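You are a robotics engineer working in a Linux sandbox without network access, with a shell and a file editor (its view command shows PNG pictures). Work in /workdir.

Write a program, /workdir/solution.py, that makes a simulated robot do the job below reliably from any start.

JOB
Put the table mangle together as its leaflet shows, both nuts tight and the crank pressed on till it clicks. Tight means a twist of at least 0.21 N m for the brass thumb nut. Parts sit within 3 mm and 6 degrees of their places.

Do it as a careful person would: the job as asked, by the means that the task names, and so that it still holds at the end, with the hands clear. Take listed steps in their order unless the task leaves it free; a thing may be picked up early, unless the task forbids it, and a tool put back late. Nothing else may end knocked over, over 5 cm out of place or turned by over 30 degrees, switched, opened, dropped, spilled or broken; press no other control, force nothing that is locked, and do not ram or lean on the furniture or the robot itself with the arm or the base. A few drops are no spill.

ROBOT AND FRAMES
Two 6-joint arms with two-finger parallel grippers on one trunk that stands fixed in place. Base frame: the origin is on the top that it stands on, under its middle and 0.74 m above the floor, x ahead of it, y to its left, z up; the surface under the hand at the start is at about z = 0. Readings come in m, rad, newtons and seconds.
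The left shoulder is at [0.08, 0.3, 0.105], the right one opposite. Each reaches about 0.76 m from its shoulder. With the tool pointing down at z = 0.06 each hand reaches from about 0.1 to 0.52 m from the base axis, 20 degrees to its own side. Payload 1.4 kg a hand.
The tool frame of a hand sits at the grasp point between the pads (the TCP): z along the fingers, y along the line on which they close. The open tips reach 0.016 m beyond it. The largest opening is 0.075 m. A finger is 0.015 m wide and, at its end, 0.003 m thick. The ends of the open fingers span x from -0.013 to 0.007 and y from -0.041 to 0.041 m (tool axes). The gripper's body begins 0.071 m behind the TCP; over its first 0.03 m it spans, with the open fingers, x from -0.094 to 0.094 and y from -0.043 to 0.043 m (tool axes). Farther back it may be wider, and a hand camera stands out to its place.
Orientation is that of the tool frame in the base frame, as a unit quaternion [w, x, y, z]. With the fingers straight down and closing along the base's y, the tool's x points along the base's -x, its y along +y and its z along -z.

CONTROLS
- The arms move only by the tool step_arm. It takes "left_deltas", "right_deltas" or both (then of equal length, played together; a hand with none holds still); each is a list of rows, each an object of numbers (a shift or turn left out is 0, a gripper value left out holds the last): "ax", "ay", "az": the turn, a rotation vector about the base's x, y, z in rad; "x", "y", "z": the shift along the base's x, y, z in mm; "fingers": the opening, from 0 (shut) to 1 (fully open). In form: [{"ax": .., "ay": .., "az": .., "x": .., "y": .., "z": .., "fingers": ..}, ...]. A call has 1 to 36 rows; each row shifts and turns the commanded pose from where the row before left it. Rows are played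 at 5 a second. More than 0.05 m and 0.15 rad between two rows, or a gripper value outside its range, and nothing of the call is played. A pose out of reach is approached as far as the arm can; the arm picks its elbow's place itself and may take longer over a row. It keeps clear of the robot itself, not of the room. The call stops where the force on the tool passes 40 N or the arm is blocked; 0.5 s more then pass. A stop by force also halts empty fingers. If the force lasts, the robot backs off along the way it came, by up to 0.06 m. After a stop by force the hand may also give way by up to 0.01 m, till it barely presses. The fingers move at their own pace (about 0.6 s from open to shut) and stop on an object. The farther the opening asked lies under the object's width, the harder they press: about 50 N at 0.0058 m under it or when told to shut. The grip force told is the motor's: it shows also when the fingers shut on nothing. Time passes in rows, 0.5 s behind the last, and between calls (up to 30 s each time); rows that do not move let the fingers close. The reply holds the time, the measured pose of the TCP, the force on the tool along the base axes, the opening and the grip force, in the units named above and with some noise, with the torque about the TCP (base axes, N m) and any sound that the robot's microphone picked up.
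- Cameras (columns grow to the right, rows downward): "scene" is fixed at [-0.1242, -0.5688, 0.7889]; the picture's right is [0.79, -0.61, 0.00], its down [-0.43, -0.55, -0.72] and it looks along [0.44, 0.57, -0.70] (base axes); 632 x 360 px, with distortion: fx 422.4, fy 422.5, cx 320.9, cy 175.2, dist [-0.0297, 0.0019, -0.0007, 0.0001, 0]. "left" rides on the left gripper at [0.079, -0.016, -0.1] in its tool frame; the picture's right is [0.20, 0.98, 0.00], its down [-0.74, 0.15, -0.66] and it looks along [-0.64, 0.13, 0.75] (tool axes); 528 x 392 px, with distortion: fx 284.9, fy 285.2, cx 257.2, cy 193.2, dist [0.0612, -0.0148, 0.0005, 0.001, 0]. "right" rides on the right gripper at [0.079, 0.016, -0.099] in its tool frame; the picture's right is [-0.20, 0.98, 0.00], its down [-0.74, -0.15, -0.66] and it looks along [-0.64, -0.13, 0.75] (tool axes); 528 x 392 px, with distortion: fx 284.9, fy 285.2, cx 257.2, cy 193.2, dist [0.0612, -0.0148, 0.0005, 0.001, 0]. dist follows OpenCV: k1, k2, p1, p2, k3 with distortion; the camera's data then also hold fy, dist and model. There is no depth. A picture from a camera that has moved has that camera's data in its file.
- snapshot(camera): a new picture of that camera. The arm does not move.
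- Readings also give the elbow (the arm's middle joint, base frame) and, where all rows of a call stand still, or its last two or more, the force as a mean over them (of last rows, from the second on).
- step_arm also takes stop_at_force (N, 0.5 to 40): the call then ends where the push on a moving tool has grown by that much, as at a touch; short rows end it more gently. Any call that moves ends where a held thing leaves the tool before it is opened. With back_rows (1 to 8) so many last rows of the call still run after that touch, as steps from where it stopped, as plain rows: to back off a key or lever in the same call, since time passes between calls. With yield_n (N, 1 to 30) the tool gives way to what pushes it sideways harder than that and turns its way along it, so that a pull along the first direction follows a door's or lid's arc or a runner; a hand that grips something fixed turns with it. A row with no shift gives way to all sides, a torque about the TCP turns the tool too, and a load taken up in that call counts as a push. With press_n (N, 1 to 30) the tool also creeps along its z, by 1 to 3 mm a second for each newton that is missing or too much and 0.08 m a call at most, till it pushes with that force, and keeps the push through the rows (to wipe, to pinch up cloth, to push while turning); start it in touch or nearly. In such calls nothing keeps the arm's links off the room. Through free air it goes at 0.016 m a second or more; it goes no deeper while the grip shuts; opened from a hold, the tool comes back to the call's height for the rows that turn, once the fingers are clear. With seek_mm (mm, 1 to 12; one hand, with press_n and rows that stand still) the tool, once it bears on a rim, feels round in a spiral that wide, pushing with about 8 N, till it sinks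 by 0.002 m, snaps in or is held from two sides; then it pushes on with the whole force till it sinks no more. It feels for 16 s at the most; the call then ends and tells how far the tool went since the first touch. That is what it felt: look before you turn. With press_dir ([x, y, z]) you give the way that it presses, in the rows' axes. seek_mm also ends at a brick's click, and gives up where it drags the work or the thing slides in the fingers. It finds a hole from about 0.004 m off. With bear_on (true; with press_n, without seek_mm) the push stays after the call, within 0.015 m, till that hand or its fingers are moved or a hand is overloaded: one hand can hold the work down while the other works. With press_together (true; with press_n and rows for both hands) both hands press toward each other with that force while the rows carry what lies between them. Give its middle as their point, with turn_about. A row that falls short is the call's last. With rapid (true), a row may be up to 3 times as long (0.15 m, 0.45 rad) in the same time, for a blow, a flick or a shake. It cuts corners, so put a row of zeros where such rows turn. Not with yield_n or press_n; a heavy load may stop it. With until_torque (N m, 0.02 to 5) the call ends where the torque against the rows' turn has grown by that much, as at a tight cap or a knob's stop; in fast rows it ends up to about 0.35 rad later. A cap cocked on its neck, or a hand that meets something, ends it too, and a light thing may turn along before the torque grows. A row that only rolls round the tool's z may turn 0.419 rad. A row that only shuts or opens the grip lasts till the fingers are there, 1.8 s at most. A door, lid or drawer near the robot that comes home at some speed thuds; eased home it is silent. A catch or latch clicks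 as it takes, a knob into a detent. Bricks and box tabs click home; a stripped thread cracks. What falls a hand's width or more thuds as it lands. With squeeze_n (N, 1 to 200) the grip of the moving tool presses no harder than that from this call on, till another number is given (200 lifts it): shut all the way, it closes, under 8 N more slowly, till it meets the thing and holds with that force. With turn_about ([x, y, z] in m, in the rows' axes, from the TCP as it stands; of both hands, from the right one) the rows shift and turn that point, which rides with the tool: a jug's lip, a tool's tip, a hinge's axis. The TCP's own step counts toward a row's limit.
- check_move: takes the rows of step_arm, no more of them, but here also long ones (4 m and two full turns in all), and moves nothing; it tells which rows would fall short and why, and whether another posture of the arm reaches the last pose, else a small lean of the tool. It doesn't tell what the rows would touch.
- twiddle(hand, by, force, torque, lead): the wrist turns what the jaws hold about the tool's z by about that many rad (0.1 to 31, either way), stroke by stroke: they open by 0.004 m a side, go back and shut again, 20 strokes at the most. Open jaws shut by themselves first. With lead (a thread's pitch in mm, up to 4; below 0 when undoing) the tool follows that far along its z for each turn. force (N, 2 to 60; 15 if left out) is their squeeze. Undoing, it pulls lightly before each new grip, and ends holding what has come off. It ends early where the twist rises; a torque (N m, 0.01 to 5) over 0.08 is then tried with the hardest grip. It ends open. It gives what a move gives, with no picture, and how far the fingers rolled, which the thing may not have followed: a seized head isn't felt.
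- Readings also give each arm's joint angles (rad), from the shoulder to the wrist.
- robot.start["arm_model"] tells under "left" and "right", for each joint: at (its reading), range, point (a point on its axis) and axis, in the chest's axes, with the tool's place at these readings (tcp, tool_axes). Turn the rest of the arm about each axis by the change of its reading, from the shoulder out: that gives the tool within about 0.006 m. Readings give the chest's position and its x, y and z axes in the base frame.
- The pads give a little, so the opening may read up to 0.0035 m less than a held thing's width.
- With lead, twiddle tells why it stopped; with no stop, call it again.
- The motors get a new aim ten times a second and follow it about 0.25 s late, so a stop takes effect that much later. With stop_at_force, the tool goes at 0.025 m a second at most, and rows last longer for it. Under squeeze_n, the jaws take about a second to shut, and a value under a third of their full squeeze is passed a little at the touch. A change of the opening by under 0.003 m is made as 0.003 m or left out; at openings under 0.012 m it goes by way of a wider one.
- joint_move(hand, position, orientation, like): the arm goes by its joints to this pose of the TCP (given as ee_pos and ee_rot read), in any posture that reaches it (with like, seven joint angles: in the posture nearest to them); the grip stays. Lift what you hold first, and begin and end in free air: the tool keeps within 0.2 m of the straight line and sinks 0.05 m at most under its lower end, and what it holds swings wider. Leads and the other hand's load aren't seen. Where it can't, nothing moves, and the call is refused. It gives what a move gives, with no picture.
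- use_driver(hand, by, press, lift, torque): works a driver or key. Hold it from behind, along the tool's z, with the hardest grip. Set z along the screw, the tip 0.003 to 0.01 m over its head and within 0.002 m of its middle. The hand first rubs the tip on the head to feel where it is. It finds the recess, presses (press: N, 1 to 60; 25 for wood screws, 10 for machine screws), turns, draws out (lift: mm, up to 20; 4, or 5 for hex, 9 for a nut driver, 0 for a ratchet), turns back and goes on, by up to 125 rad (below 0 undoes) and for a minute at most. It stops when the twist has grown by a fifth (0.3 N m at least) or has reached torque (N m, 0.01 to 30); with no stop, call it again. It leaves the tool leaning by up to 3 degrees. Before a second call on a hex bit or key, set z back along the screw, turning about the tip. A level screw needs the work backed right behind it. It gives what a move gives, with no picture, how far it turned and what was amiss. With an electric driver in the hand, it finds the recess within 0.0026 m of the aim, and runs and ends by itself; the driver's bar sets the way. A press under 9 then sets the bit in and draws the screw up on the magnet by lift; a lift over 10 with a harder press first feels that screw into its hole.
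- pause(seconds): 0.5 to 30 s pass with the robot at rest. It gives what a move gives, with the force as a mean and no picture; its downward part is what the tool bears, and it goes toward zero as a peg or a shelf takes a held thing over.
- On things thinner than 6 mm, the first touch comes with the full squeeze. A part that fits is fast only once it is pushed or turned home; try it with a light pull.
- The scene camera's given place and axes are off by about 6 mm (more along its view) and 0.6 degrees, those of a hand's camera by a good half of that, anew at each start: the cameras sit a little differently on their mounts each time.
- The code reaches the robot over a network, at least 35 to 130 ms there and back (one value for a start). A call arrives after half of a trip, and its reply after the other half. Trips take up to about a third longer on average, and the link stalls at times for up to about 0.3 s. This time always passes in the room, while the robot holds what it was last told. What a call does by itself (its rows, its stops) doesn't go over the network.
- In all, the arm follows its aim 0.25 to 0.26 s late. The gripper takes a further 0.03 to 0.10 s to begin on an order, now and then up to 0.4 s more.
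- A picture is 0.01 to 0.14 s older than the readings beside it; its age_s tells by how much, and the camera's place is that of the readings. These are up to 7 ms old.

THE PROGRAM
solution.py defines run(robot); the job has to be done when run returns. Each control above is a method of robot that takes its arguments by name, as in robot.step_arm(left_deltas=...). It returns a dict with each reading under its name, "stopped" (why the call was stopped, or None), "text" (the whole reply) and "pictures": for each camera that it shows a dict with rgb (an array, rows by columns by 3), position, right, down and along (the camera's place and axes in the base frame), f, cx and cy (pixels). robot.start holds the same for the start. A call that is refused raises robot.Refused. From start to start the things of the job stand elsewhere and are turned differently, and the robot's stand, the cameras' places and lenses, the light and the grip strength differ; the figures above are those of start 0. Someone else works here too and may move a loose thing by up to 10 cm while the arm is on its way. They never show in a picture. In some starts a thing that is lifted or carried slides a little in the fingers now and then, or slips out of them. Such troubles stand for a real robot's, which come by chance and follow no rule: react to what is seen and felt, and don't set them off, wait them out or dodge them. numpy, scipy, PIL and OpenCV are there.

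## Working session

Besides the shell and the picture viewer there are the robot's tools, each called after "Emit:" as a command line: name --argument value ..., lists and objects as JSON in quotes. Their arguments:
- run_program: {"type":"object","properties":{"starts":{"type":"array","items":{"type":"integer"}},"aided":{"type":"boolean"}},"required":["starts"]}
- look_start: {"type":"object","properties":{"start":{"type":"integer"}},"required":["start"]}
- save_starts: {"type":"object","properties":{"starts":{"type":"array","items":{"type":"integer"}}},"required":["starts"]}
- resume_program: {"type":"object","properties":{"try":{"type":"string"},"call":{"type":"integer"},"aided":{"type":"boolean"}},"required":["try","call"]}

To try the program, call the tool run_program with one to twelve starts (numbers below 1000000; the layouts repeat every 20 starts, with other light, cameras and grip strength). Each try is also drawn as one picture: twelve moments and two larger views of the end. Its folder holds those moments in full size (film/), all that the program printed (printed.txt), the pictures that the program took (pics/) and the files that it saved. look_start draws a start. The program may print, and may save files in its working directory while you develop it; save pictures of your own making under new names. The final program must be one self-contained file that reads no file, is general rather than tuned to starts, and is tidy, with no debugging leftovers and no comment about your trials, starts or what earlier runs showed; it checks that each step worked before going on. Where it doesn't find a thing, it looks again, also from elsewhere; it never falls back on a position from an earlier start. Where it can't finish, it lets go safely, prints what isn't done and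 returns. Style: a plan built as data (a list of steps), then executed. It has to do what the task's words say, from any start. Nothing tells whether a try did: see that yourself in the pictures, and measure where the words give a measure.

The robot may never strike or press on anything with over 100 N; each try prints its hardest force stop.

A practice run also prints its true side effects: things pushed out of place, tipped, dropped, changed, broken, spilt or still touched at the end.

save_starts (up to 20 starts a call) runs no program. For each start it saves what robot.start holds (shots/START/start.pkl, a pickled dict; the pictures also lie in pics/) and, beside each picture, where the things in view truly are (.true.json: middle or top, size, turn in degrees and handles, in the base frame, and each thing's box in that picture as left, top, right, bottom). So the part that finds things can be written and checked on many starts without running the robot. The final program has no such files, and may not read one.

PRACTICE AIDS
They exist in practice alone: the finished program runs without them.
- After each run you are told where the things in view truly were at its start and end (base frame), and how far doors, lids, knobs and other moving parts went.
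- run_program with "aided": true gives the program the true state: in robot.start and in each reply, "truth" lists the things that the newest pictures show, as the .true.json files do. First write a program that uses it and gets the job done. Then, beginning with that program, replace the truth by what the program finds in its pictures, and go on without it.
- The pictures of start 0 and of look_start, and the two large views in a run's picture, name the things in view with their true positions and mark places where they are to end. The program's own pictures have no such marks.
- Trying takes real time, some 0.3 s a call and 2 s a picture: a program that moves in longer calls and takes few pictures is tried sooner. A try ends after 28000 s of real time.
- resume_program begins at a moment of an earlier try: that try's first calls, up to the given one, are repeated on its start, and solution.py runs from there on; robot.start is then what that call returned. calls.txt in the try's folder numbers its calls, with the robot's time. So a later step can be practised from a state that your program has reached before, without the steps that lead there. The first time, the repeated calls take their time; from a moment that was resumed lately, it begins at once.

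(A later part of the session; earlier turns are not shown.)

```bash
cd /workdir; cat src/65_grasping.py src/70_robot.py
```

```text
# ----------------------------------------------------------------------------
# Kinds of parts, their seats in the frame, and the choice of grasps
# ----------------------------------------------------------------------------

PAD = 8.0
LIFT = 40.0
UNFIT = 99.0

# The pads close along `line` on `width`, at the distance `back` before `centre` as the tool comes.
Pinch = namedtuple("Pinch", "centre line width cost back", defaults=(0.0, 0.0))
Grasp = namedtuple("Grasp", "tool width cost")
Hold = namedtuple("Hold", "cost arm grasp pose joints attitude", defaults=(0,))


class Kind:
    """A sort of part: its shape, the turns that leave it alike, how it can lie and where it can be pinched."""

    def __init__(self, name, solid, colour, pinches, ups=(Z,), axis=Z, order=1, flips=False, squeeze=25.0, weight=0.2):
        self.name, self.solid, self.colour, self.squeeze, self.weight = name, solid, colour, squeeze, weight
        self.axis, self.order, self.flips, self.middle = axis, order, flips, solid.surface.mean(0)
        self.size = np.ptp(solid.corners, axis=0).max()
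        self.ends = [np.eye(4), shift(*self.middle) @ turn(X, math.pi) @ shift(*-self.middle)][:1 + flips]
        self.alike = np.array([end @ turn(axis, 2 * math.pi * k / order) for end in self.ends for k in range(order)])
        self.load = thinned(solid.surface, max(5.0, self.size / 24))
        self.rests = [self.resting(unit(up)) for up in ups]
        self.grasps = [grasp for pinch in pinches for grasp in self.grasps_for(pinch)]
        self.tools = np.array([grasp.tool for grasp in self.grasps])

    def resting(self, up):
        """The pose in which the part lies on the origin with one of its directions pointing up."""
        pose = turn(unit(np.cross(up, Z)) if abs(up[2]) < 1 else X, math.acos(up[2])) @ shift(*-self.middle)
        return shift(z=-apply(pose, self.solid.surface)[:, 2].min()) @ pose

    def headings(self, rest, step):
        """The turns about the vertical that give unlike poses of a lying part."""
        upright = abs((rest[:3, :3] @ self.axis)[2]) > 0.99
        return np.arange(0, 360 / (self.order if upright else 1), step) * DEG

    def grasps_for(self, pinch):
        balls, ahead = hand_balls("left", pinch.width + 8), across(pinch.line)[0]
        for side in BOTH:
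            level = shift(*pinch.centre)
            level[:3, :3] = np.array([np.cross(side * pinch.line, ahead), side * pinch.line, ahead]).T
            for tilt in np.arange(0, 360, 15 if pinch.back or self.axis[1] else 7.5 if self.size < 100 else 5) * DEG:
                tool = level @ turn(Y, tilt) @ shift(z=-PAD - pinch.back)
                if (self.solid.distance(apply(tool, balls[:, :3])) - balls[:, 3]).min() > 2:
                    yield Grasp(tool, pinch.width, pinch.cost)

    def nearest(self, pose, like):
        """Of the poses that are as good as `pose`, the one that is nearest to `like`."""
        pose = min(pose @ self.alike, key=lambda other: apart(other, like)[1])
        if self.order > 2:
            u, v = across(self.axis)
            seen = pose[:3, :3].T @ like[:3, :3]
            return pose @ turn(self.axis, math.atan2(v @ seen @ u - u @ seen @ v, u @ seen @ u + v @ seen @ v))
        return pose


def roller_kind(name, solid, colour, weight):
    return Kind(name, solid, colour, [Pinch((0, 0, 0), X, 44)], axis=Y, order=24, squeeze=200, weight=weight)


def slider_kind(name, solid, colour, top, middle, ups, weight):
    pinches = [Pinch((0, 0, top), Y, 15), Pinch((0, 0, middle), Y, 15, 0.25, 6), Pinch((0, 0, middle), X, 27, 0.25, 6)]
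    return Kind(name, solid, colour, pinches, ups, order=2, weight=weight)


BEARINGS = slider_kind("bearing", BEARING, "bronze", 20.5, 11, (Z, Y, X, -Z), 0.6)
BLOCKS = slider_kind("pressure block", BLOCK, "white", 24, 16, (Z, Y, X), 0.2)
SPRINGS = Kind("spring", SPRING, "red", [Pinch((0, 0, 17), Y, 16.3), Pinch((0, 0, 14), Y, 16.3, 0.2, 5)], (Z, X),
               order=24, flips=True)
NUTS = Kind("nut", NUT, "brass", [Pinch((0, 0, 14.5), Y, 28), Pinch((0, 0, 11), Y, 28, 0.25, 3),
                                  Pinch((0, 0, 7), Y, 28, 0.3)], (Z, -Z, X, (0.65, 0, 0.76)), order=24)
WOOD_ROLLERS = roller_kind("wooden roller", WOOD_ROLLER, "wood", 4.0)
RUBBER_ROLLERS = roller_kind("rubber roller", RUBBER_ROLLER, "blue", 5.5)
BEAMS = Kind("top beam", BEAM, "green", [Pinch((0, y, z), X, width, cost + abs(y) / 150) for y in (-20, 0, 20)
                                         for z, width, cost in ((21, 13.6, 0), (10.5, 60, 0.05))],
             order=2, squeeze=200, weight=4.0)
BOARDS = Kind("feed board", BOARD, "wood", [Pinch((19.25, y, z), X, 11.5, abs(y) / 300 + (z - 20) / 30)
                                            for y in (-50, -25, 0, 25, 50) for z in (20, 24)], squeeze=200, weight=0.7)
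CRANKS = Kind("crank", CRANK, "green", [Pinch((0, -7, 0), X, 22, 0, 1), Pinch((26, -20, 0), Y, 8, 0.2, 1),
                                        Pinch((40, -20, 0), Y, 8, 0.25, 1),
                                        Pinch((62, -53, 0), X, 19, 0.5, 1)], (Z, -Z), squeeze=200, weight=0.8)

# A seat is a pose in the frame. The part goes in against `out`, in one of the `attitudes` (a pose and its
# cost). Along that way it waits at `hover`, meets the frame at `entry`, is safely in from `enough` on and is
# let go at `release`.
Seat = namedtuple("Seat", "pose attitudes out hover entry enough release play")

BEARING_Z, WOOD_Z, RUBBER_Z, BLOCK_Z, THREAD_Z, TIGHT_Z = 34.0, 58.0, 102.0, 102.0, 171.5, 165.0


def seat_at(pose, heights, leans=(0,), lean_axis=Y, play=1.1):
    attitudes = [(pose @ turn(unit(lean_axis), lean * DEG), 0.05 * abs(lean)) for lean in leans]
    return Seat(pose, attitudes, Z, *np.array(heights) - pose[2, 3], play)


def bearing_seat(side):
    return seat_at(shift(0, side * POST_Y, BEARING_Z), POST_TOP + np.array([40, 0, -4, -8]))


def roller_seat(z):
    return seat_at(shift(z=z), (STUD_TOP + 25, POST_TOP + 22, z + 4, z), play=2.0)


def block_seat(side):
    return seat_at(shift(0, side * POST_Y, BLOCK_Z), POST_TOP + np.array([40, 0, -5, -11]))


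def spring_seat(side):
    return seat_at(shift(0, side * POST_Y, BLOCK_Z + 26.5), BLOCK_Z + np.array([62, 38, 33, 27.5]))


def nut_seat(side):
    return seat_at(shift(-side * STUD_X, side * POST_Y, THREAD_Z), STUD_TOP + np.array([12, 0, -3, -6]), play=0.6)


def board_seat(side):
    pose = turn(Z, (1 - side) * math.pi / 2) @ shift(PIN_X + 4, 0, SHELF_TOP)
    return seat_at(pose, PIN_TOP + np.array([13, 1, -4, -9]), (0, 2, 4, 6, 8))


BEAM_SEAT = seat_at(shift(z=PILLAR_TOP), STUD_TOP + np.array([8, 0, -3, -24]), range(0, -13, -2), (-STUD_X, POST_Y, 0))
CRANK_POSE = shift(0, -146, RUBBER_Z)
HANGING = [(CRANK_POSE @ turn(Y, angle), abs(wrap(angle - math.pi / 2)) / 2) for angle in np.arange(0, 360, 15) * DEG]
CRANK_SEAT = Seat(HANGING[6][0], HANGING, -Y, 30, 16, 8, 2, 0.8)


def strain(joints, room, tools):
    """The cost of a posture that is near the joints' limits or has the tool far from upright."""
    leaning = np.arccos(np.clip(-tools[..., 2, 2], -1, 1))
    cost = 1.2 * np.clip(1 - room / 0.22, 0, 1) ** 2 + 0.15 * leaning ** 2 + 0.03 * np.abs(joints[..., 4:]).sum(-1)
    return np.where(room > 0.045, cost + 0.3, UNFIT)


def holds(space, kind, pose, way, floor=0.0, opening=14, wanted=None):
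    """For each grasp the best hold with which the arm can move a part from a pose by each shift of a way."""
    arm = space.arm
    indices = np.arange(len(kind.grasps)) if wanted is None else wanted
    poses = pose @ kind.alike
    tools = poses[:, None] @ kind.tools[indices]
    joints = np.array([arm.solve(shift(*step) @ tools) for step in way])
    costs = strain(joints[0], arm.room(joints).min(0), tools)
    costs[np.abs(np.nan_to_num(joints[0] - joints[-1])).max(-1) > 1.0] = UNFIT
    found = {}
    for column in np.flatnonzero((costs < UNFIT).any(0)):
        grasp = kind.grasps[indices[column]]
        rows = [row for row in np.argsort(costs[:, column])[:12] if costs[row, column] < UNFIT]
        gap = min(grasp.width + opening, FULL_GAP)
        clear = space.clearance(joints[:, rows, column].reshape(-1, 6), gap, floor=floor).reshape(len(way), -1).min(0)
        total = np.where(clear > 0.3, costs[rows, column] + 0.4 * np.clip(1 - clear / 4, 0, 1) ** 2 + grasp.cost, UNFIT)
        if total.min() < UNFIT:
            row = rows[total.argmin()]
            found[indices[column]] = Hold(total.min(), arm, grasp, poses[row], joints[:, row, column])
    return found


def bottom(kind, pose):
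    return apply(pose, kind.solid.surface)[:, 2].min()


def lifting_holds(space, kind, pose, wanted=None):
    return holds(space, kind, pose, [0 * Z, LIFT * Z], bottom(kind, pose), wanted=wanted)


def seating_holds(space, kind, frame, seat):
    way = [frame[:3, :3] @ seat.out * distance for distance in (seat.release, seat.entry, seat.hover)]
    found = {}
    for attitude, (pose, cost) in enumerate(seat.attitudes):
        for index, hold in holds(space, kind, frame @ pose, way, opening=6).items():
            if index not in found or hold.cost + cost < found[index].cost:
                found[index] = hold._replace(cost=hold.cost + cost, attitude=attitude)
    return found


def hold_costs(kind, found):
    return np.array([found[index].cost if index in found else UNFIT for index in range(len(kind.grasps))])


def rough_costs(arm, kind, rest, spots):
    """For a part lying at each spot: the cost of each grasp, going by the arm's joints and the table alone."""
    costs = np.full((len(spots), len(kind.grasps)), UNFIT)
    for index, grasp in enumerate(kind.grasps):
        tools, balls = rest @ kind.alike @ grasp.tool, hand_balls(arm.name, grasp.width + 14)
        tools = tools[(apply(tools, balls[:, :3])[..., 2] - balls[:, 3]).min(1) > 0.3]
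        if len(tools):
            tools = spots[:, None] @ tools
            joints = np.array([arm.solve(shift(z=up) @ tools) for up in (0, LIFT)])
            costs[:, index] = strain(joints[0], arm.room(joints).min(0), tools).min(1) + grasp.cost
    return costs


def cheapest_chain(first, between, last, most=3):
    """The cheapest sequence of grasps, and of the resting places between them, from costs by grasp."""
    reach, trail, best = first, [], (UNFIT, [], [])
    for _ in range(most + 1):
        total = reach + last
        if total.min() < best[0]:
            grasps, places = [total.argmin()], []
            for put_with, taken_at in trail[::-1]:
                places.insert(0, taken_at[grasps[0]])
                grasps.insert(0, put_with[places[0]])
            best = total.min(), grasps, places
        if not len(between):
            break
        down = reach + between
        up = down.min(1)[:, None] + between
        trail.append((down.argmin(1), up.argmin(0)))
        reach = up.min(0)
    return best


# ----------------------------------------------------------------------------
# Moving and looking
# ----------------------------------------------------------------------------

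PARKED = {hand: np.array([0.95 * side, -0.45, 1.0, 1.35, 0, 0]) for hand, side in SIDE.items()}
GOOD_FIT, FRAME_FIT = 0.3, 0.42
CLUTTER = 60.0


class Blocked(Trouble):
    """There is no clear way, and nothing has moved."""


class Dropped(Trouble):
    """The part has left the fingers."""


class Station:
    """The robot, and all that is known of the table before it."""

    def __init__(self, robot):
        self.robot, self.belief = robot, Belief()
        self.arms = {hand: Arm(hand, self.belief, robot.start) for hand in SIDE}
        self.things, self.zones, self.frame, self.clicks = [], [], None, 0

    def other(self, arm):
        return self.arms["left" if arm.name == "right" else "right"]

    def space(self, arm, without=(), parked=False, coming=()):
        """An arm's free space with the other one parked, or as it is and in the postures to come."""
        other = self.other(arm)
        placed = [(thing.solid, thing.placed()) for thing in self.things if thing is not arm.load and thing not in without]
        return Space(arm, placed, self.zones, other, PARKED[other.name] if parked else [other.joints, *coming])

    def call(self, control, **arguments):
        reply = getattr(self.robot, control)(**arguments)
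        for arm in self.arms.values():
            arm.read(reply)
        return reply

    def play(self, arm, path, fingers=None, free=True, leads=0.0, **options):
        """Go along a path of joint angles; `free` tells that nothing is touched on the way."""
        path = np.atleast_2d(path)
        if (arm.room(path) < -0.35).any():
            raise Trouble("a pose is out of the arm's reach")
        start = arm.joints
        for first in range(0, len(path), 36):
            piece, piece_leads = path[first:first + 36], np.broadcast_to(leads, path.shape)[first:first + 36]
            rows = arm.rows(piece, fingers, piece_leads)
            if len(piece) > 1:
                arm.link = piece[-2] - arm.offsets
            try:
                reply = self.call("step_arm", **{arm.name + "_deltas": rows}, **options)
            except self.robot.Refused as refusal:
                self.call("pause", seconds=0.5)
                arm.lose_aim()
                raise Trouble(str(refusal)) from None
            if reply["stopped"]:
                arm.aim = link_poses(arm_base(arm.name), arm.motor_joints)[-1]
                raise (Dropped if "left the tool" in reply["stopped"] else Trouble)(reply["stopped"])
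            self.clicks += "click" in reply["text"]
            if "out of reach" in reply["text"]:
                arm.lose_aim()
                free = False
        arm.travelled(np.abs(np.diff([start, *path], axis=0)).sum(0).max())
        moved = np.abs(path - start).max(0) * LEVER > 0.2
        if free and moved.any():
            arm.learn_drive(moved)

    def straight(self, arm, tool, step=8.0, **options):
        """Move the tool along a straight line, by so many mm a row."""
        start = arm.placed()
        distance, angle = apart(start, tool)
        count = int(max(distance, 250 * angle) / step) + 1
        self.play(arm, arm.solve(np.array([blend(start, tool, (k + 1) / count) for k in range(count)])), **options)

    def settle(self, arm, tool, tolerance=0.6, tries=5, loose=Z):
        """Correct what friction leaves of a move, mainly across the loose way; tells how far off the tool still is."""
        for attempt in range(tries + 1):
            error = (arm.placed() - tool)[:3, 3]
            off = math.hypot(np.linalg.norm(error - 0.65 * (error @ loose) * loose), 40 * apart(arm.placed(), tool)[1])
            if off < tolerance or attempt == tries:
                return off
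            self.straight(arm, tool)

    def travel(self, arm, joints, fingers=None, space=None):
        """Go through free air to a posture, and set the fingers on arriving."""
        load = None if arm.load is None else apply(arm.load.local, arm.load.kind.load)
        space = space or self.space(arm)
        route = space.route(arm.joints, joints, arm.gap, load) or space.route(arm.joints, joints, arm.gap, load, margin=7)
        if route is None:
            raise Blocked("no clear way")
        self.play(arm, joint_path(arm, arm.joints, route, 1.0 if load is None else 0.6))
        if self.settle(arm, link_poses(arm.parent.local, joints)[-1], 2.5, 2) > 12:
            raise Trouble("the arm did not get where it was sent")
        if fingers is not None and abs(fingers - arm.gap) > 3:
            self.set_fingers(arm, fingers)

    def park(self, arm):
        if np.abs(arm.joints - PARKED[arm.name]).max() > 0.15:
            self.travel(arm, PARKED[arm.name])

    def set_fingers(self, arm, gap, **options):
        rows = [{"fingers": float(np.clip(gap / FULL_GAP, 0, 1))}, {}]
        self.call("step_arm", **{arm.name + "_deltas": rows}, **options)

    def snapshot(self, arm):
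        shot = Shot(self.robot.snapshot(camera=arm.name)["pictures"][arm.name])
        arm.follow(solve_joints(arm_base(arm.name), shot.read @ inverse(camera_mount(arm.name))))
        return shot

    def in_sight(self, arm, without=None):
        """The solids that can hide something from an arm's camera, with their poses in it."""
        back, other = inverse(arm.camera.placed()), self.other(arm)
        solids = [(body.solid, body) for body in (arm, other, *self.things) if body is not without]
        return [(solid, back @ body.placed()) for solid, body in (*solids, (OWN_PALM, arm), (WRIST, other))]

    def measure(self, arm, shot, body):
        """Fit a body to a picture and, if it is there, learn from that. Returns the fit, or None."""
        pose, slope = relative(arm.camera, body), self.belief.slope(arm.camera, body)
        extents, rough = np.ptp(body.solid.corners, axis=0), 0.2 if body is self.frame or body is arm else 0.6
        line, spans = pose[:3, :3].T @ apply(pose, body.solid.marks.mean(0)), np.maximum(np.roll(extents, 1), np.roll(extents, 2))
        noise = np.diag(np.square([0.2] * 3 + list(rough * 1.3 / spans)))
        noise[:3, :3] += np.outer(line, line) * (rough / np.median(extents)) ** 2
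        prior = slope @ self.belief.covariance @ slope.T + noise + np.diag(np.square([0.4] * 3 + list(0.4 / spans)))
        least, most = (FRAME_FIT, 1200) if body is self.frame else (GOOD_FIT, 700)
        starts = np.random.default_rng(0).multivariate_normal(np.zeros(6), prior, 5)
        others, fits = self.in_sight(arm, body), []
        for start in (None, *starts):
            fits.append(fit_edges(shot, lambda v: [(body.solid, pose @ motion(v))], prior, others, start, most=most))
            if fits[-1].support > least + 0.1 or fits[0].count < 15:
                break
        fit = max(fits, key=lambda fit: fit.support * (fit.count >= 15) * min(1, fit.count / (0.7 * fits[0].count + 1)))
        self.noted(arm, shot, body, pose, fit)
        if fit.support < least or fit.count < 15:
            return None
        soften = np.linalg.inv(np.eye(6) + 0.5 * fit.information @ noise)
        evidence = (fit.information + np.linalg.inv(prior)) @ fit.values
        self.belief.learn(slope, 0.5 * soften @ fit.information, 0.5 * soften @ evidence)
        return fit

    def look(self, arm, *bodies):
        """Take a picture and measure the frame and the bodies in it; tells whether all of these were there."""
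        shot = self.snapshot(arm)
        if self.frame is not None and self.frame not in bodies:
            self.measure(arm, shot, self.frame)
        return all([self.measure(arm, shot, body) for body in bodies])

    def view(self, arm, body, liking=None, coming=()):
        """Take the camera to where it learns most about a body; liking(joints) adds to the choice."""
        pose, marks, other = body.placed(), body.solid.marks, self.other(arm)
        doubt = self.belief.doubt(None if body is self.frame else self.frame, body)
        joints = viewpoints(arm, apply(pose, marks.mean(0)), (160, 210, 270, 340))
        backs = np.linalg.inv(link_poses(arm.parent.local, joints)[-1] @ arm.camera.local)
        seen, eyes = apply(backs @ pose, marks), np.linalg.inv(backs @ pose)[:, :3, 3]
        extra = -0.05 * np.abs(joints - arm.joints).sum(1) + (0 if liking is None else liking(joints))
        shown = unhidden(arm.name, seen)

        def worth(rows):
            return 2 * sharpness(doubt, marks, eyes[rows], shown[rows]) + 2 * shown[rows].mean(1) + extra[rows]

        solids = [(thing.solid, thing.placed()) for thing in self.things if thing is not body]
        solids += [(other.solid, other.placed()), (WRIST, other.placed())]
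        space, order, clear = self.space(arm, coming=coming), np.argsort(-worth(slice(None))), []
        for batch in np.array_split(order, len(order) // 80 + 1):
            clear += list(batch[space.clearance(joints[batch], FULL_GAP, floor=CLUTTER) > 18][:7])
            if len(clear) > 50:
                break
        for k in clear:
            depth = cast_all([(solid, backs[k] @ where) for solid, where in solids], unit(seen[k]))[0]
            shown[k] &= depth > np.linalg.norm(seen[k], axis=1) - 4
        for k in np.array(clear, int)[np.argsort(-worth(clear))[:6]]:
            with suppress(Blocked):
                self.travel(arm, joints[k], FULL_GAP, space)
                return True
        return False

    def inspect(self, arm, body, liking=None):
        """Look at a body from a good place; tells whether it was there."""
        return self.view(arm, body, liking=liking) and self.look(arm, body)

    def calibrate_camera(self, arm):
        """Find how the camera sits on its mount from the fingers in its pictures."""
        for gap in (25, 50, FULL_GAP):
            self.set_fingers(arm, gap)
            self.measure(arm, self.snapshot(arm), arm)

    def calibrate_arm(self, arm, count=5):
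        """Find the arm's errors from the frame, seen with the wrist in unlike postures."""
        taken, good = [arm.joints], 0

        def unlike(joints):
            return 0.8 * np.linalg.norm((joints[:, None] - taken) * (1.5, 1, 1, 1, 1, 0.5), axis=2).min(1).clip(0, 1.4)

        for _ in range(2 * count):
            good += self.inspect(arm, self.frame, unlike)
            taken.append(arm.joints)
            if good == count:
                return
        raise Trouble("the frame cannot be made out")
```

```bash
cd /workdir; cat src/80_handling.py src/85_fastening.py; cat dev/harness.py dev/x3.py dev/x6.py dev/x8.py
```

```text
# ----------------------------------------------------------------------------
# Handling parts
# ----------------------------------------------------------------------------

SLIDING = sigmas((1.5, 0.1, 1.5), (0.2, 2.5, 0.2))
PECKS = [(0, 0), (0, 0), (1, 0), (-1, 0), (0, 1), (0, -1), (1, 1), (-1, -1), (1, -1), (-1, 1)]


class Part(Body):
    def __init__(self, kind, pose):
        super().__init__(kind.name, kind.solid, pose)
        self.kind, self.seat = kind, None


class Fitter(Station):
    """Picks parts up, passes them on and puts them into their seats."""

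    def pick(self, part, hold):
        arm, grasp, kind = hold.arm, hold.grasp, part.kind
        self.park(self.other(arm))
        if np.ptp(part.solid.corners) > 100 and not self.inspect(arm, part):
            raise Trouble(f"the {part.name} is not where it was")
        self.travel(arm, hold.joints[-1], FULL_GAP)

        def tool(height):
            return shift(z=height) @ kind.nearest(part.placed(), hold.pose) @ grasp.tool

        if not self.look(arm, part):
            raise Trouble(f"the {part.name} is not where it was")
        self.straight(arm, tool(22), fingers=grasp.width + 24)
        self.look(arm, part)
        self.straight(arm, tool(3), fingers=grasp.width + 14)
        self.look(arm, part)
        self.settle(arm, tool(0), 0.7)
        part.local = kind.nearest(part.placed(), hold.pose)
        self.grip(arm, part, grasp)
        self.shift_weight(arm, kind.weight)
        self.straight(arm, shift(z=LIFT) @ arm.placed(), 5)
        self.check_load(arm)

    def grip(self, arm, part, grasp):
        """Shut the fingers on a part, which turns and moves into the middle between the pads."""
        self.set_fingers(arm, 0, squeeze_n=part.kind.squeeze)
        if not -4.5 < arm.gap - grasp.width < 2.5:
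            self.set_fingers(arm, grasp.width + 14)
            raise Trouble(f"the fingers did not close on the {part.name} as they should")
        off = as_motion(relative(arm, part) @ grasp.tool) * (1, 0, 1, 0, 1, 0)
        self.belief.assume(part, arm, motion(off) @ inverse(grasp.tool), np.zeros(6))
        self.unsettle(part, sigmas((1.5, 0.25, 1.5), (0.6, 3, 0.6)))
        arm.load, arm.grasp = part, grasp

    def shift_weight(self, arm, weight):
        """Take a load's weight on or off, without moving the tool."""
        point, change = apply(arm.load.local, arm.load.kind.middle), weight - arm.weight
        arm.bear(weight, point)
        if abs(change) > 1:
            leads = np.outer(np.linspace(-0.75, 0, 4), arm.lead(arm.joints, change * Z, point))
            self.play(arm, [arm.joints] * 4, free=False, leads=leads)

    def unsettle(self, part, sigma):
        """Allow for a held part having moved between the pads; sigma is along and about the tool's axes."""
        back = inverse(part.local)
        carry = np.kron(np.eye(2), back[:3, :3])
        carry[:3, 3:] = np.cross(apply(back, PAD * Z), back[:3, :3].T).T
        self.belief.covariance[np.ix_(part.slots, part.slots)] += carry @ np.diag(sigma ** 2) @ carry.T

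    def check_load(self, arm):
        if arm.gap < arm.grasp.width - 5:
            raise Dropped(f"the {arm.load.name} has slipped out")
        self.unsettle(arm.load, SLIDING)
        self.look(arm, arm.load)

    def release(self, arm, parent, pose, sigma, opening=7):
        self.shift_weight(arm, 0)
        part, arm.load = arm.load, None
        self.set_fingers(arm, arm.gap + opening)
        self.belief.assume(part, parent, pose, sigma)

    def seating(self, hold, seat, distance):
        """The tool's pose that has the held part at a distance from its seat, leaning no more than it must."""
        arm, frame = hold.arm, self.frame.placed()
        chosen, most = seat.attitudes[hold.attitude]
        grip = inverse(frame @ chosen) @ hold.pose
        grip = arm.load.kind.nearest(np.eye(4), grip) @ inverse(arm.load.local)
        ahead = frame @ shift(*distance * seat.out)
        for pose, cost in seat.attitudes:
            if cost < most:
                joints = arm.solve(ahead @ pose @ grip)
                if arm.room(joints) > 0.025 and self.space(arm).clearance(joints, arm.gap) > 1.5:
                    return ahead @ pose @ grip
        return ahead @ chosen @ grip

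    def work_in(self, arm, tool, out):
        """Push the tool toward a pose, circling once if it sticks; tells how far it is still short of it."""
        u, v = across(out)
        self.straight(arm, tool, 2, free=False)
        self.note('work', arm, tool)
        if (arm.placed() - tool)[:3, 3] @ out > 3:
            angles = np.linspace(0, 4 * math.pi, 17)[1:]
            steps = [3.5 * math.sin(angle / 4) * (math.cos(angle) * u + math.sin(angle) * v) for angle in angles]
            self.play(arm, arm.solve(np.array([shift(*step) @ tool for step in steps])), free=False)
            self.note('work', arm, tool)
        return (arm.placed() - tool)[:3, 3] @ out

    def enter(self, hold, seat):
        """Bring the held part into its seat; returns the arms that have it in sight."""
        arm, part, out = hold.arm, hold.arm.load, self.frame.placed()[:3, :3] @ seat.out
        self.travel(arm, arm.solve(self.seating(hold, seat, seat.hover)))
        self.check_load(arm)
        high = min(seat.entry + 12, seat.hover)
        self.straight(arm, self.seating(hold, seat, high))
        self.look(arm, part)
        coming = [arm.solve(self.seating(hold, seat, distance)) for distance in spread(seat.release, seat.hover, 35)]
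        watchers = [arm, self.other(arm)] if self.view(self.other(arm), part, coming=coming) else [arm]
        for aside in PECKS:
            for distance in (high, seat.entry + 5):
                self.straight(arm, self.seating(hold, seat, distance))
                for watcher in watchers:
                    self.look(watcher, part)
            offset = shift(*seat.play * np.dot(aside, across(out)))
            above = offset @ self.seating(hold, seat, seat.entry + 3)
            self.straight(arm, above)
            self.settle(arm, above, 0.7, 3, out)
            self.note('above', arm, above)
            for distance in spread(seat.entry - 6, min(seat.release, seat.entry - 6), 12):
                short = self.work_in(arm, offset @ self.seating(hold, seat, distance), out)
                if short > 3:
                    break
            if distance + short < seat.enough + 1:
                return watchers
            self.unsettle(part, SLIDING)
        raise Trouble(f"the {part.name} does not go in")

    def insert(self, hold, seat):
        arm, part = hold.arm, hold.arm.load
        watchers = self.enter(hold, seat)
        for watcher in watchers:
            self.look(watcher, part)
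        self.save_rel('in', part)
        away = self.seating(hold, seat, max(seat.hover, seat.release + 30))
        away = away if arm.room(arm.solve(away)) > 0.02 else self.seating(hold, seat, seat.hover)
        self.release(arm, self.frame, part.kind.nearest(seat.pose, relative(self.frame, part)), sigmas((0.7, 0.7, 4), 2))
        self.straight(arm, away)
        part.seat = seat
        for watcher in watchers:
            self.look(watcher, part)

    def put_down(self, arm, hold):
        part = arm.load

        def tool(height):
            return shift(z=height) @ hold.pose @ inverse(part.local)

        self.travel(arm, arm.solve(tool(LIFT)))
        self.check_load(arm)
        self.straight(arm, tool(6))
        self.settle(arm, tool(4), 0.8)
        self.straight(arm, tool(-2), 2, free=False)
        self.release(arm, None, hold.pose, sigmas((1.5, 1.5, 0.4), (0.2, 0.2, 2)), 12)
        self.straight(arm, shift(z=LIFT) @ arm.placed())
        self.look(arm, part)

    def plan_moves(self, part, seat):
        """The first pair of holds on a part's cheapest way to its seat, and whether that pair gets it there."""
        kind, count = part.kind, len(part.kind.grasps)
        spaces = [self.space(arm, (part,), parked=True) for arm in self.arms.values()]
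        picks = [lifting_holds(space, kind, part.placed()) for space in spaces]
        places = [seating_holds(space, kind, self.frame.placed(), seat) for space in spaces]
        first, last = (np.concatenate([hold_costs(kind, found) for found in ends]) for ends in (picks, places))
        cost, grasps, stops = cheapest_chain(first, [], last)
        if cost > 1.7:
            poses, between = self.resting_places(part, spaces[0])
            checked = {}
            while True:
                cost, grasps, stops = cheapest_chain(first, between, last)
                open_ends = {(stop, grasp // count) for k, stop in enumerate(stops) for grasp in grasps[k:k + 2]} - set(checked)
                if not open_ends:
                    break
                for stop, hand in open_ends:
                    row = between[stop, hand * count:(hand + 1) * count]
                    checked[stop, hand] = lifting_holds(spaces[hand], kind, poses[stop], np.flatnonzero(row < UNFIT))
                    row[:] = hold_costs(kind, checked[stop, hand])
        if cost >= UNFIT:
            raise Trouble(f"no way to bring the {part.name} to its place")
        hand, index = divmod(grasps[0], count)
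        self.planned(cost, grasps, stops, count, stops and poses, picks[hand][index], places[grasps[-1] // count][grasps[-1] % count])
        return picks[hand][index], (checked[stops[0], hand] if stops else places[hand])[index], not stops

    def resting_places(self, part, space):
        """Poses in which a part can be put down to be taken anew, and the rough cost of each grasp there."""
        kind, here = part.kind, apply(part.placed(), part.kind.middle)
        spots = np.vstack([self.free_spots(), (*here[:2], bottom(kind, part.placed()))])
        upright = kind.rests[0][2, :3] @ part.placed()[2, :3] > 0.9
        poses, costs = [], []
        for rest in kind.rests[:1 if upright else 3]:
            turned = np.array([shift(*spot) @ turn(Z, angle) for spot in spots for angle in kind.headings(rest, 22.5)])
            points = apply(turned @ rest, kind.load)
            free = space.tree.query(points + 22 * Z, distance_upper_bound=30)[0].min(1) > 18
            if kind.size > 50:
                free &= (self.ground.flat_at(points) | (turned[:, 2, 3:] > 1)).all(1)
            poses += list(turned[free] @ rest)
            costs.append(np.hstack([rough_costs(arm, kind, rest, turned[free]) for arm in self.arms.values()]))
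        return poses, np.vstack(costs)

    def free_spots(self):
        """Points on the bare table, the roller rest and the frame's base where a small thing can stand."""
        return np.vstack([self.ground.spots(), apply(self.rest.placed(), [(0, y, 6) for y in (-60, 0, 60)]),
                          apply(self.frame.placed(), [(0, 0, BASE_TOP)])])

    def bring(self, part, seat):
        """Get a part into a hand that can put it into its seat; returns the hold there."""
        for _ in range(5):
            pick, place, final = self.plan_moves(part, seat)
            self.pick(part, pick)
            if final:
                return place
            self.put_down(pick.arm, place)
        raise Trouble("too many moves")


# ----------------------------------------------------------------------------
# Screwing nuts down and pressing the crank on
# ----------------------------------------------------------------------------

NUT_PINCH = 14.0
FINGERTIP = np.array([4.0, 0, 13.5])
BEARING_STEP = 5 * DEG
Stroke = namedtuple("Stroke", "worth arm tool start sweep")


class Assembler(Fitter):
    def best_stroke(self, nut, seat):
        """The longest clockwise sweep round a stud that a hand can make at all the nut's heights."""
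        bearings = np.arange(0, -2 * math.pi, -BEARING_STEP)
        turns = np.array([turn(Z, bearing) for bearing in bearings])
        axes = [self.frame.placed() @ seat.pose @ shift(z=height) for height in (TIGHT_Z - THREAD_Z, 5)]
        strokes = []
        for arm in self.arms.values():
            space = self.space(arm, (nut,), parked=True)
            for tilt in np.arange(-70, 71, 10) * DEG:
                tool = shift(z=NUT_PINCH) @ turn(Y, math.pi + tilt) @ shift(z=-PAD)
                joints = np.array([arm.solve(axis @ turns @ tool) for axis in axes])
                good = (arm.room(joints).min(0) > 0.08) & (np.abs(joints[..., 4]).max(0) < 1.15)
                if good.any():
                    good[good] = space.clearance(joints[:, good].reshape(-1, 6), 40).reshape(2, -1).min(0) > 2.5
                for first in np.flatnonzero(good & ~np.roll(good, 1)):
                    sweep = (np.roll(good, -first).argmin() - 1) * BEARING_STEP
                    spare = max(0.0, sweep - 2.6) / 2
                    strokes.append(Stroke(min(sweep, 2.6) - 0.3 * abs(tilt), arm, tool, bearings[first] - spare, sweep - 2 * spare))
        if not strokes:
            raise Trouble("the nut is out of reach")
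        return max(strokes, key=lambda stroke: stroke.worth)

    def on_nut(self, nut, seat, stroke, bearing, lift=0.0):
        height = relative(self.frame, nut)[2, 3] + lift
        return self.frame.placed() @ shift(*seat.pose[:2, 3], height) @ turn(Z, bearing) @ stroke.tool

    def twist(self, arm, nut):
        """The torque against a clockwise turn of the nut, in N m."""
        lever = (arm.placed() - nut.placed())[:3, 3] / 1000
        return arm.torque[2] + np.cross(lever, arm.force)[2]

    def sweep(self, nut, seat, stroke, start, end, lift, **options):
        tools = [self.on_nut(nut, seat, stroke, bearing, lift) for bearing in spread(start, end, 0.12)[1:]]
        self.play(stroke.arm, stroke.arm.solve(np.array(tools)), **options)

    def best_poke(self, arm, point, way):
        """The cost and the tool's pose for pushing at a point along a way with the shut fingertips."""
        level = shift(*point)
        level[:3, :3] = np.array([*across(way), way]).T
        tools = np.array([level @ turn(Z, bearing) @ turn(X, lean) @ turn(Z, roll) @ shift(*-FINGERTIP)
                          for bearing in np.arange(0, 360, 20) * DEG for lean in np.arange(5, 56, 10) * DEG
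                          for roll in np.arange(0, 360, 20) * DEG])
        joints = np.array([arm.solve(shift(*-back * way) @ tools) for back in (8, 30, -12)])
        rows = np.flatnonzero(arm.room(joints).min(0) > 0.12)
        leads = np.array([arm.lead(joints[0, row], 30 * way, FINGERTIP) for row in rows]).reshape(-1, 6)
        costs = np.linalg.norm(leads, axis=1) + (arm.room(joints[0, rows] + leads) < 0.05)
        rows, costs = rows[np.argsort(costs)[:80]], np.sort(costs)[:80]
        clear = self.space(arm, parked=True).clearance(joints[:2, rows].reshape(-1, 6), 0).reshape(2, -1).min(0) > 2.5
        return (costs[clear][0], tools[rows[clear][0]]) if clear.any() else (UNFIT, None)

# ---- development harness ----
import pickle,os,time,json,glob,traceback,types
np.set_printoptions(precision=2,suppress=True,linewidth=170)
LOG=open('log.txt','w')
def log(*a): print(*a,file=LOG,flush=True)
exec(open('/workdir/dev/truth.py').read())
class Counted:
    def __init__(s,robot,n=0): s.robot,s.n,s.start,s.Refused,s.clock,s.last=robot,n,robot.start,robot.Refused,0,None
    def __getattr__(s,name):
        def f(**kw):
            r=getattr(s.robot,name)(**kw);s.n+=1;s.clock=r.get('clock',s.clock);s.last=r
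            extra=[l for l in r['text'].split('\n') if not l.startswith(('left_','right_','clock','chest','taken','left joints','right joints'))]
            if extra and name!='check_move': log('   #%d t%.0f'%(s.n,s.clock),'SAYS',extra)
            return r
        return f
def short(T): v=as_motion(T);return '%s %s'%(np.round(v[:3],1),np.round(v[3:]/DEG,1))
class Dev:
    def note(s,tag,arm,tool):
        a=arm.placed();log('  #%d t%.0f'%(s.robot.n,s.robot.clock),tag,arm.name,'off',np.round(a[:3,3]-tool[:3,3],1),np.round(Rotation.from_matrix(a[:3,:3]@tool[:3,:3].T).as_rotvec()/DEG,1),'F',arm.force,'gap %.1f W %.2f'%(arm.gap,arm.weight))
    def save_rel(s,tag,part): log('  REL',tag,part.name,short(relative(s.frame,part)))
    def play(s,arm,path,*a,**k):
        super().play(arm,path,*a,**k);q=np.atleast_2d(path)[-1];T=link_poses(arm.parent.local,q)[-1]
        log('      play #%d'%s.robot.n,arm.name[0],len(np.atleast_2d(path)),'off',np.round(arm.placed()[:3,3]-T[:3,3],1),'dq',(arm.joints-q)/DEG,'push',arm.push.astype(int),'c',arm.bias/DEG,'w',arm.band/DEG,'F',arm.force,'W %.2f'%arm.weight)
        with open('stiff.txt','a') as f: print(arm.name,*solve_joints(arm_base(arm.name),arm.aim),*arm.motors(s.robot.last),*arm.force,*arm.torque,file=f)
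    def snapshot(s,arm):
        shot=super().snapshot(arm);shot.n=s.robot.n;shot.pic=s.robot.last['pictures'][arm.name];return shot
    def noted(s,arm,shot,body,before,fit):
        if fit.count:
            log('    #%d'%shot.n,arm.name[0],body.name,'sup %.2f n %d'%(fit.support,fit.count),'fit',short(motion(fit.values)),'d %.0f'%np.linalg.norm(before[:3,3]))
            os.makedirs('fits',exist_ok=True)
            sid=lambda so:([k for k,v in globals().items() if v is so]+[float(2*so.pieces[0].corners[0,1]+1.6) if isinstance(so.pieces[0],Hull) else 0])[0]
            pickle.dump(dict(solid=sid(body.solid),before=before,pose=before@motion(fit.values),others=[(sid(so),T) for so,T in s.in_sight(arm,body)],sup=fit.support,camera=arm.camera.placed(),hand=arm.name),open('fits/%d_%s.pkl'%(shot.n,body.name.split()[-1]),'wb'))
            if not os.path.exists('fits/%d.pic'%shot.n): pickle.dump(shot.pic,open('fits/%d.pic'%shot.n,'wb'))
    def report(s):
        for t in s.things: log('   thing',t.name,short(relative(s.frame,t)) if getattr(t,'seat',None) else short(t.placed()))
        for a in s.arms.values(): log('   arm',a.name,a.error[:6]/DEG,short(inverse(arm_base(a.name))@a.parent.local),'mount',short(inverse(camera_mount(a.name))@a.camera.local))
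    def save(s,tag):
        names={id(v):k for k,v in globals().items() if isinstance(v,(Solid,Kind,type)) and (not isinstance(v,type) or v.__module__==Arm.__module__ or v in(Seat,Grasp,Hold))}
        class P(pickle.Pickler):
            def persistent_id(p,o): return 'robot' if o is s.robot else names.get(id(o))
        with open('ck_%s.pkl'%tag,'wb') as f: P(f).dump((s.robot.n,s.__dict__))
        log('CHECKPOINT',tag,'call',s.robot.n,'t %.0f'%s.robot.clock)
    def restore(s,path):
        class U(pickle.Unpickler):
            def persistent_load(u,k): return s.robot if k=='robot' else globals()[k]
        n,d=U(open(path,'rb')).load();s.__dict__.update(d);s.robot.n=n
    def from_truth(s,start):
        F,parts=layout(start);x0,y0=F[:2,3]
        s.zones=[Hull([(x0+x,y0+y,z) for x,z in((85,0),(175,300),(400,0),(400,300)) for y in(200,750)],'')]
        s.frame=s.belief.add(Body('frame',FRAME,F),sigmas((1,1,.05),(.02,.02,.7)));s.things=[s.frame]
        for k,T in parts: s.things.append(s.belief.add(Part(k,T),sigmas((2,2,1),(.3,.3,2))))
        a,b=[t.local for t in s.things[1:] if t.kind.axis[1]];R=a.copy();R[:3,3]=(a[:3,3]+b[:3,3])/2*(1,1,0)
        s.ground=Ground(Shot(s.robot.start['pictures']['scene'],False))
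        s.rest=s.belief.add(Body('rest',REST,R),sigmas((3,3,.2),(.1,.1,1)));s.things.append(s.rest)
def start_number(): return int(os.getcwd().split('start')[-1].split('_')[0])
def _planned(s,cost,grasps,stops,count,poses,pick,place):
    tilt=lambda h:'%.0f/%.2f'%(np.degrees(np.arccos(-(h.pose@h.grasp.tool)[2,2])),h.arm.room(h.joints).min())
    s.last_plan='%.1f %s %s w%.0f pick %s seat %s'%(cost,''.join('LR'[g//count] for g in grasps),[tuple(int(v) for v in poses[k][:3,3]) for k in stops],pick.grasp.width,tilt(pick),tilt(place));s.last_place=place;log('  PLAN',s.last_plan)
Dev.planned=_planned
class J(Dev,Assembler): pass
def begin(j):
    j.from_truth(start_number())
    for a in j.arms.values(): j.play(a,joint_path(a,a.joints,[a.joints+[0,-.25,0,-.3,0,0]]));j.park(a);j.calibrate_camera(a)
    for a in j.arms.values(): j.calibrate_arm(a);j.park(a)
    j.report();j.save('cal')
def loose(j,kind): return [t for t in j.things if getattr(t,'kind',None) is kind and t.seat is None][0]
def put(j,name,kind,seat):
    log('STEP',name);part=loose(j,kind);j.insert(j.bring(part,seat),seat);j.save_rel(name,part);j.save(name);return part
def run(robot):
    j=J(Counted(robot))
    try: main(j)
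    except Exception: log(traceback.format_exc());print('FAILED')
    j.report()
def screw(j,nut,seat,squeezes):
    s=j.best_stroke(nut,seat);arm=s.arm;j.park(j.other(arm));log('stroke',arm.name,s.start/DEG,s.sweep/DEG,short(s.tool))
    j.travel(arm,arm.solve(j.on_nut(nut,seat,s,s.start,30)),40);j.look(arm,nut);j.straight(arm,j.on_nut(nut,seat,s,s.start),4)
    squeezes=list(squeezes);sq=12;high=0
    for k in range(34):
        j.belief.loosen(nut.slots[2:3],[.4]);j.look(arm,nut);j.settle(arm,j.on_nut(nut,seat,s,s.start),.8,3)
        j.set_fingers(arm,0,squeeze_n=sq);g=arm.gap;tw=[j.twist(arm,nut)];gf=j.robot.last[arm.name+'_grip_force']
        marks=np.linspace(s.start,s.start-s.sweep,4 if not high else 9)
        for a,b in zip(marks,marks[1:]): j.sweep(nut,seat,s,a,b,-1.5,free=False);tw.append(j.twist(arm,nut))
        j.note('k%d z %.1f sq %d/%.0f gap %.1f twist %s'%(k,relative(j.frame,nut)[2,3],sq,gf,g,np.round(tw,2)),arm,j.on_nut(nut,seat,s,marks[-1],-1.5))
        j.set_fingers(arm,40);j.sweep(nut,seat,s,marks[-1],marks[0],0)
        if high or relative(j.frame,nut)[2,3]<165.3 or min(tw[2:])>.25:
            if not high: j.save('down%d'%np.sign(seat.pose[1,3]))
            if not squeezes: break
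            high=1;sq=squeezes.pop(0)
    j.straight(arm,j.on_nut(nut,seat,s,s.start,35));j.save_rel('tight',nut)
def attempt(j,name,f):
    try: return f()
    except Trouble as e:
        log('TROUBLE',name,e);print('TROUBLE',name,e)
        raise
def main(j):
    begin(j)
    for name,kind,seat in [('bR',BEARINGS,bearing_seat(-1)),('bL',BEARINGS,bearing_seat(1)),('wood',WOOD_ROLLERS,roller_seat(WOOD_Z)),('rub',RUBBER_ROLLERS,roller_seat(RUBBER_Z)),('pR',BLOCKS,block_seat(-1)),('pL',BLOCKS,block_seat(1)),
      ('sR',SPRINGS,spring_seat(-1)),('sL',SPRINGS,spring_seat(1)),('beam',BEAMS,BEAM_SEAT)]: attempt(j,name,lambda:put(j,name,kind,seat))
    nuts=[attempt(j,n,lambda:put(j,n,NUTS,nut_seat(s))) for n,s in(('nR',-1),('nL',1))]
    screw(j,nuts[0],nut_seat(-1),[12,12,20]);j.save('tR');screw(j,nuts[1],nut_seat(1),[12,12,20,30,200]);j.save('tL')
    for n,s in(('fF',-1),('fB',1)): attempt(j,n,lambda:put(j,n,BOARDS,board_seat(s)))
    crank=loose(j,CRANKS);hold=j.bring(crank,CRANK_SEAT);j.save('crankheld');j.enter(hold,CRANK_SEAT);j.save_rel('crank',crank);j.save('crankon')
def push(j,arm,T,way,point,forces,tag):
    q=arm.solve(T);last=0;c=j.clicks
    for F in forces:
        j.play(arm,[q]*3,free=False,leads=np.array([arm.lead(q,f*way,point) for f in np.linspace(last,F,4)[1:]]));last=F;j.note('%s F%d'%(tag,F),arm,T)
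        if j.clicks>c or (arm.placed()-T)[:3,3]@way>14: break
    j.play(arm,[q]*4,free=False,leads=np.array([arm.lead(q,f*way,point) for f in np.linspace(last,0,5)[1:]]));j.note(tag+' off',arm,T)
def main(j):
    begin(j)
    for name,kind,seat in [('bR',BEARINGS,bearing_seat(-1)),('bL',BEARINGS,bearing_seat(1)),('wood',WOOD_ROLLERS,roller_seat(WOOD_Z)),('rub',RUBBER_ROLLERS,roller_seat(RUBBER_Z)),('pR',BLOCKS,block_seat(-1))]: put(j,name,kind,seat)
    seat=CRANK_SEAT;crank=loose(j,CRANKS);hold=j.bring(crank,seat);arm=hold.arm;j.save('crankheld');ws=j.enter(hold,seat);j.save_rel('crank',crank);j.save('crankon')
    way=j.frame.placed()[:3,1]
    push(j,arm,j.seating(hold,seat,0),way,crank.local[:3,3],(1,2,3,4,6),'held')
    for w in ws: j.look(w,crank)
    j.save_rel('pushed',crank);j.straight(arm,arm.placed(),free=False);j.save('crankin')
    j.release(arm,j.frame,relative(j.frame,crank),sigmas((.5,1.5,.5),(1,30,1)),30)
    j.straight(arm,arm.placed()@shift(z=-45));j.robot.robot.snapshot(camera=arm.name)
    for w in ws: j.look(w,crank)
    j.save_rel('free',crank);j.save('crankfree')
    arm=j.arms['right'];cost,T=j.best_poke(arm,apply(crank.placed(),-24*Y),way);log('poke',cost,short(T))
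    j.travel(arm,arm.solve(shift(*-30*way)@T),0);j.settle(arm,shift(*-8*way)@T);j.straight(arm,T,2,free=False);j.save('poke')
    push(j,arm,T,way,FINGERTIP,range(3,34,3),'poke')
    j.straight(arm,shift(*-30*way)@T);j.belief.loosen(crank.slots[1:2],[4])
    for w in ws: j.look(w,crank)
    j.save_rel('end',crank)
```

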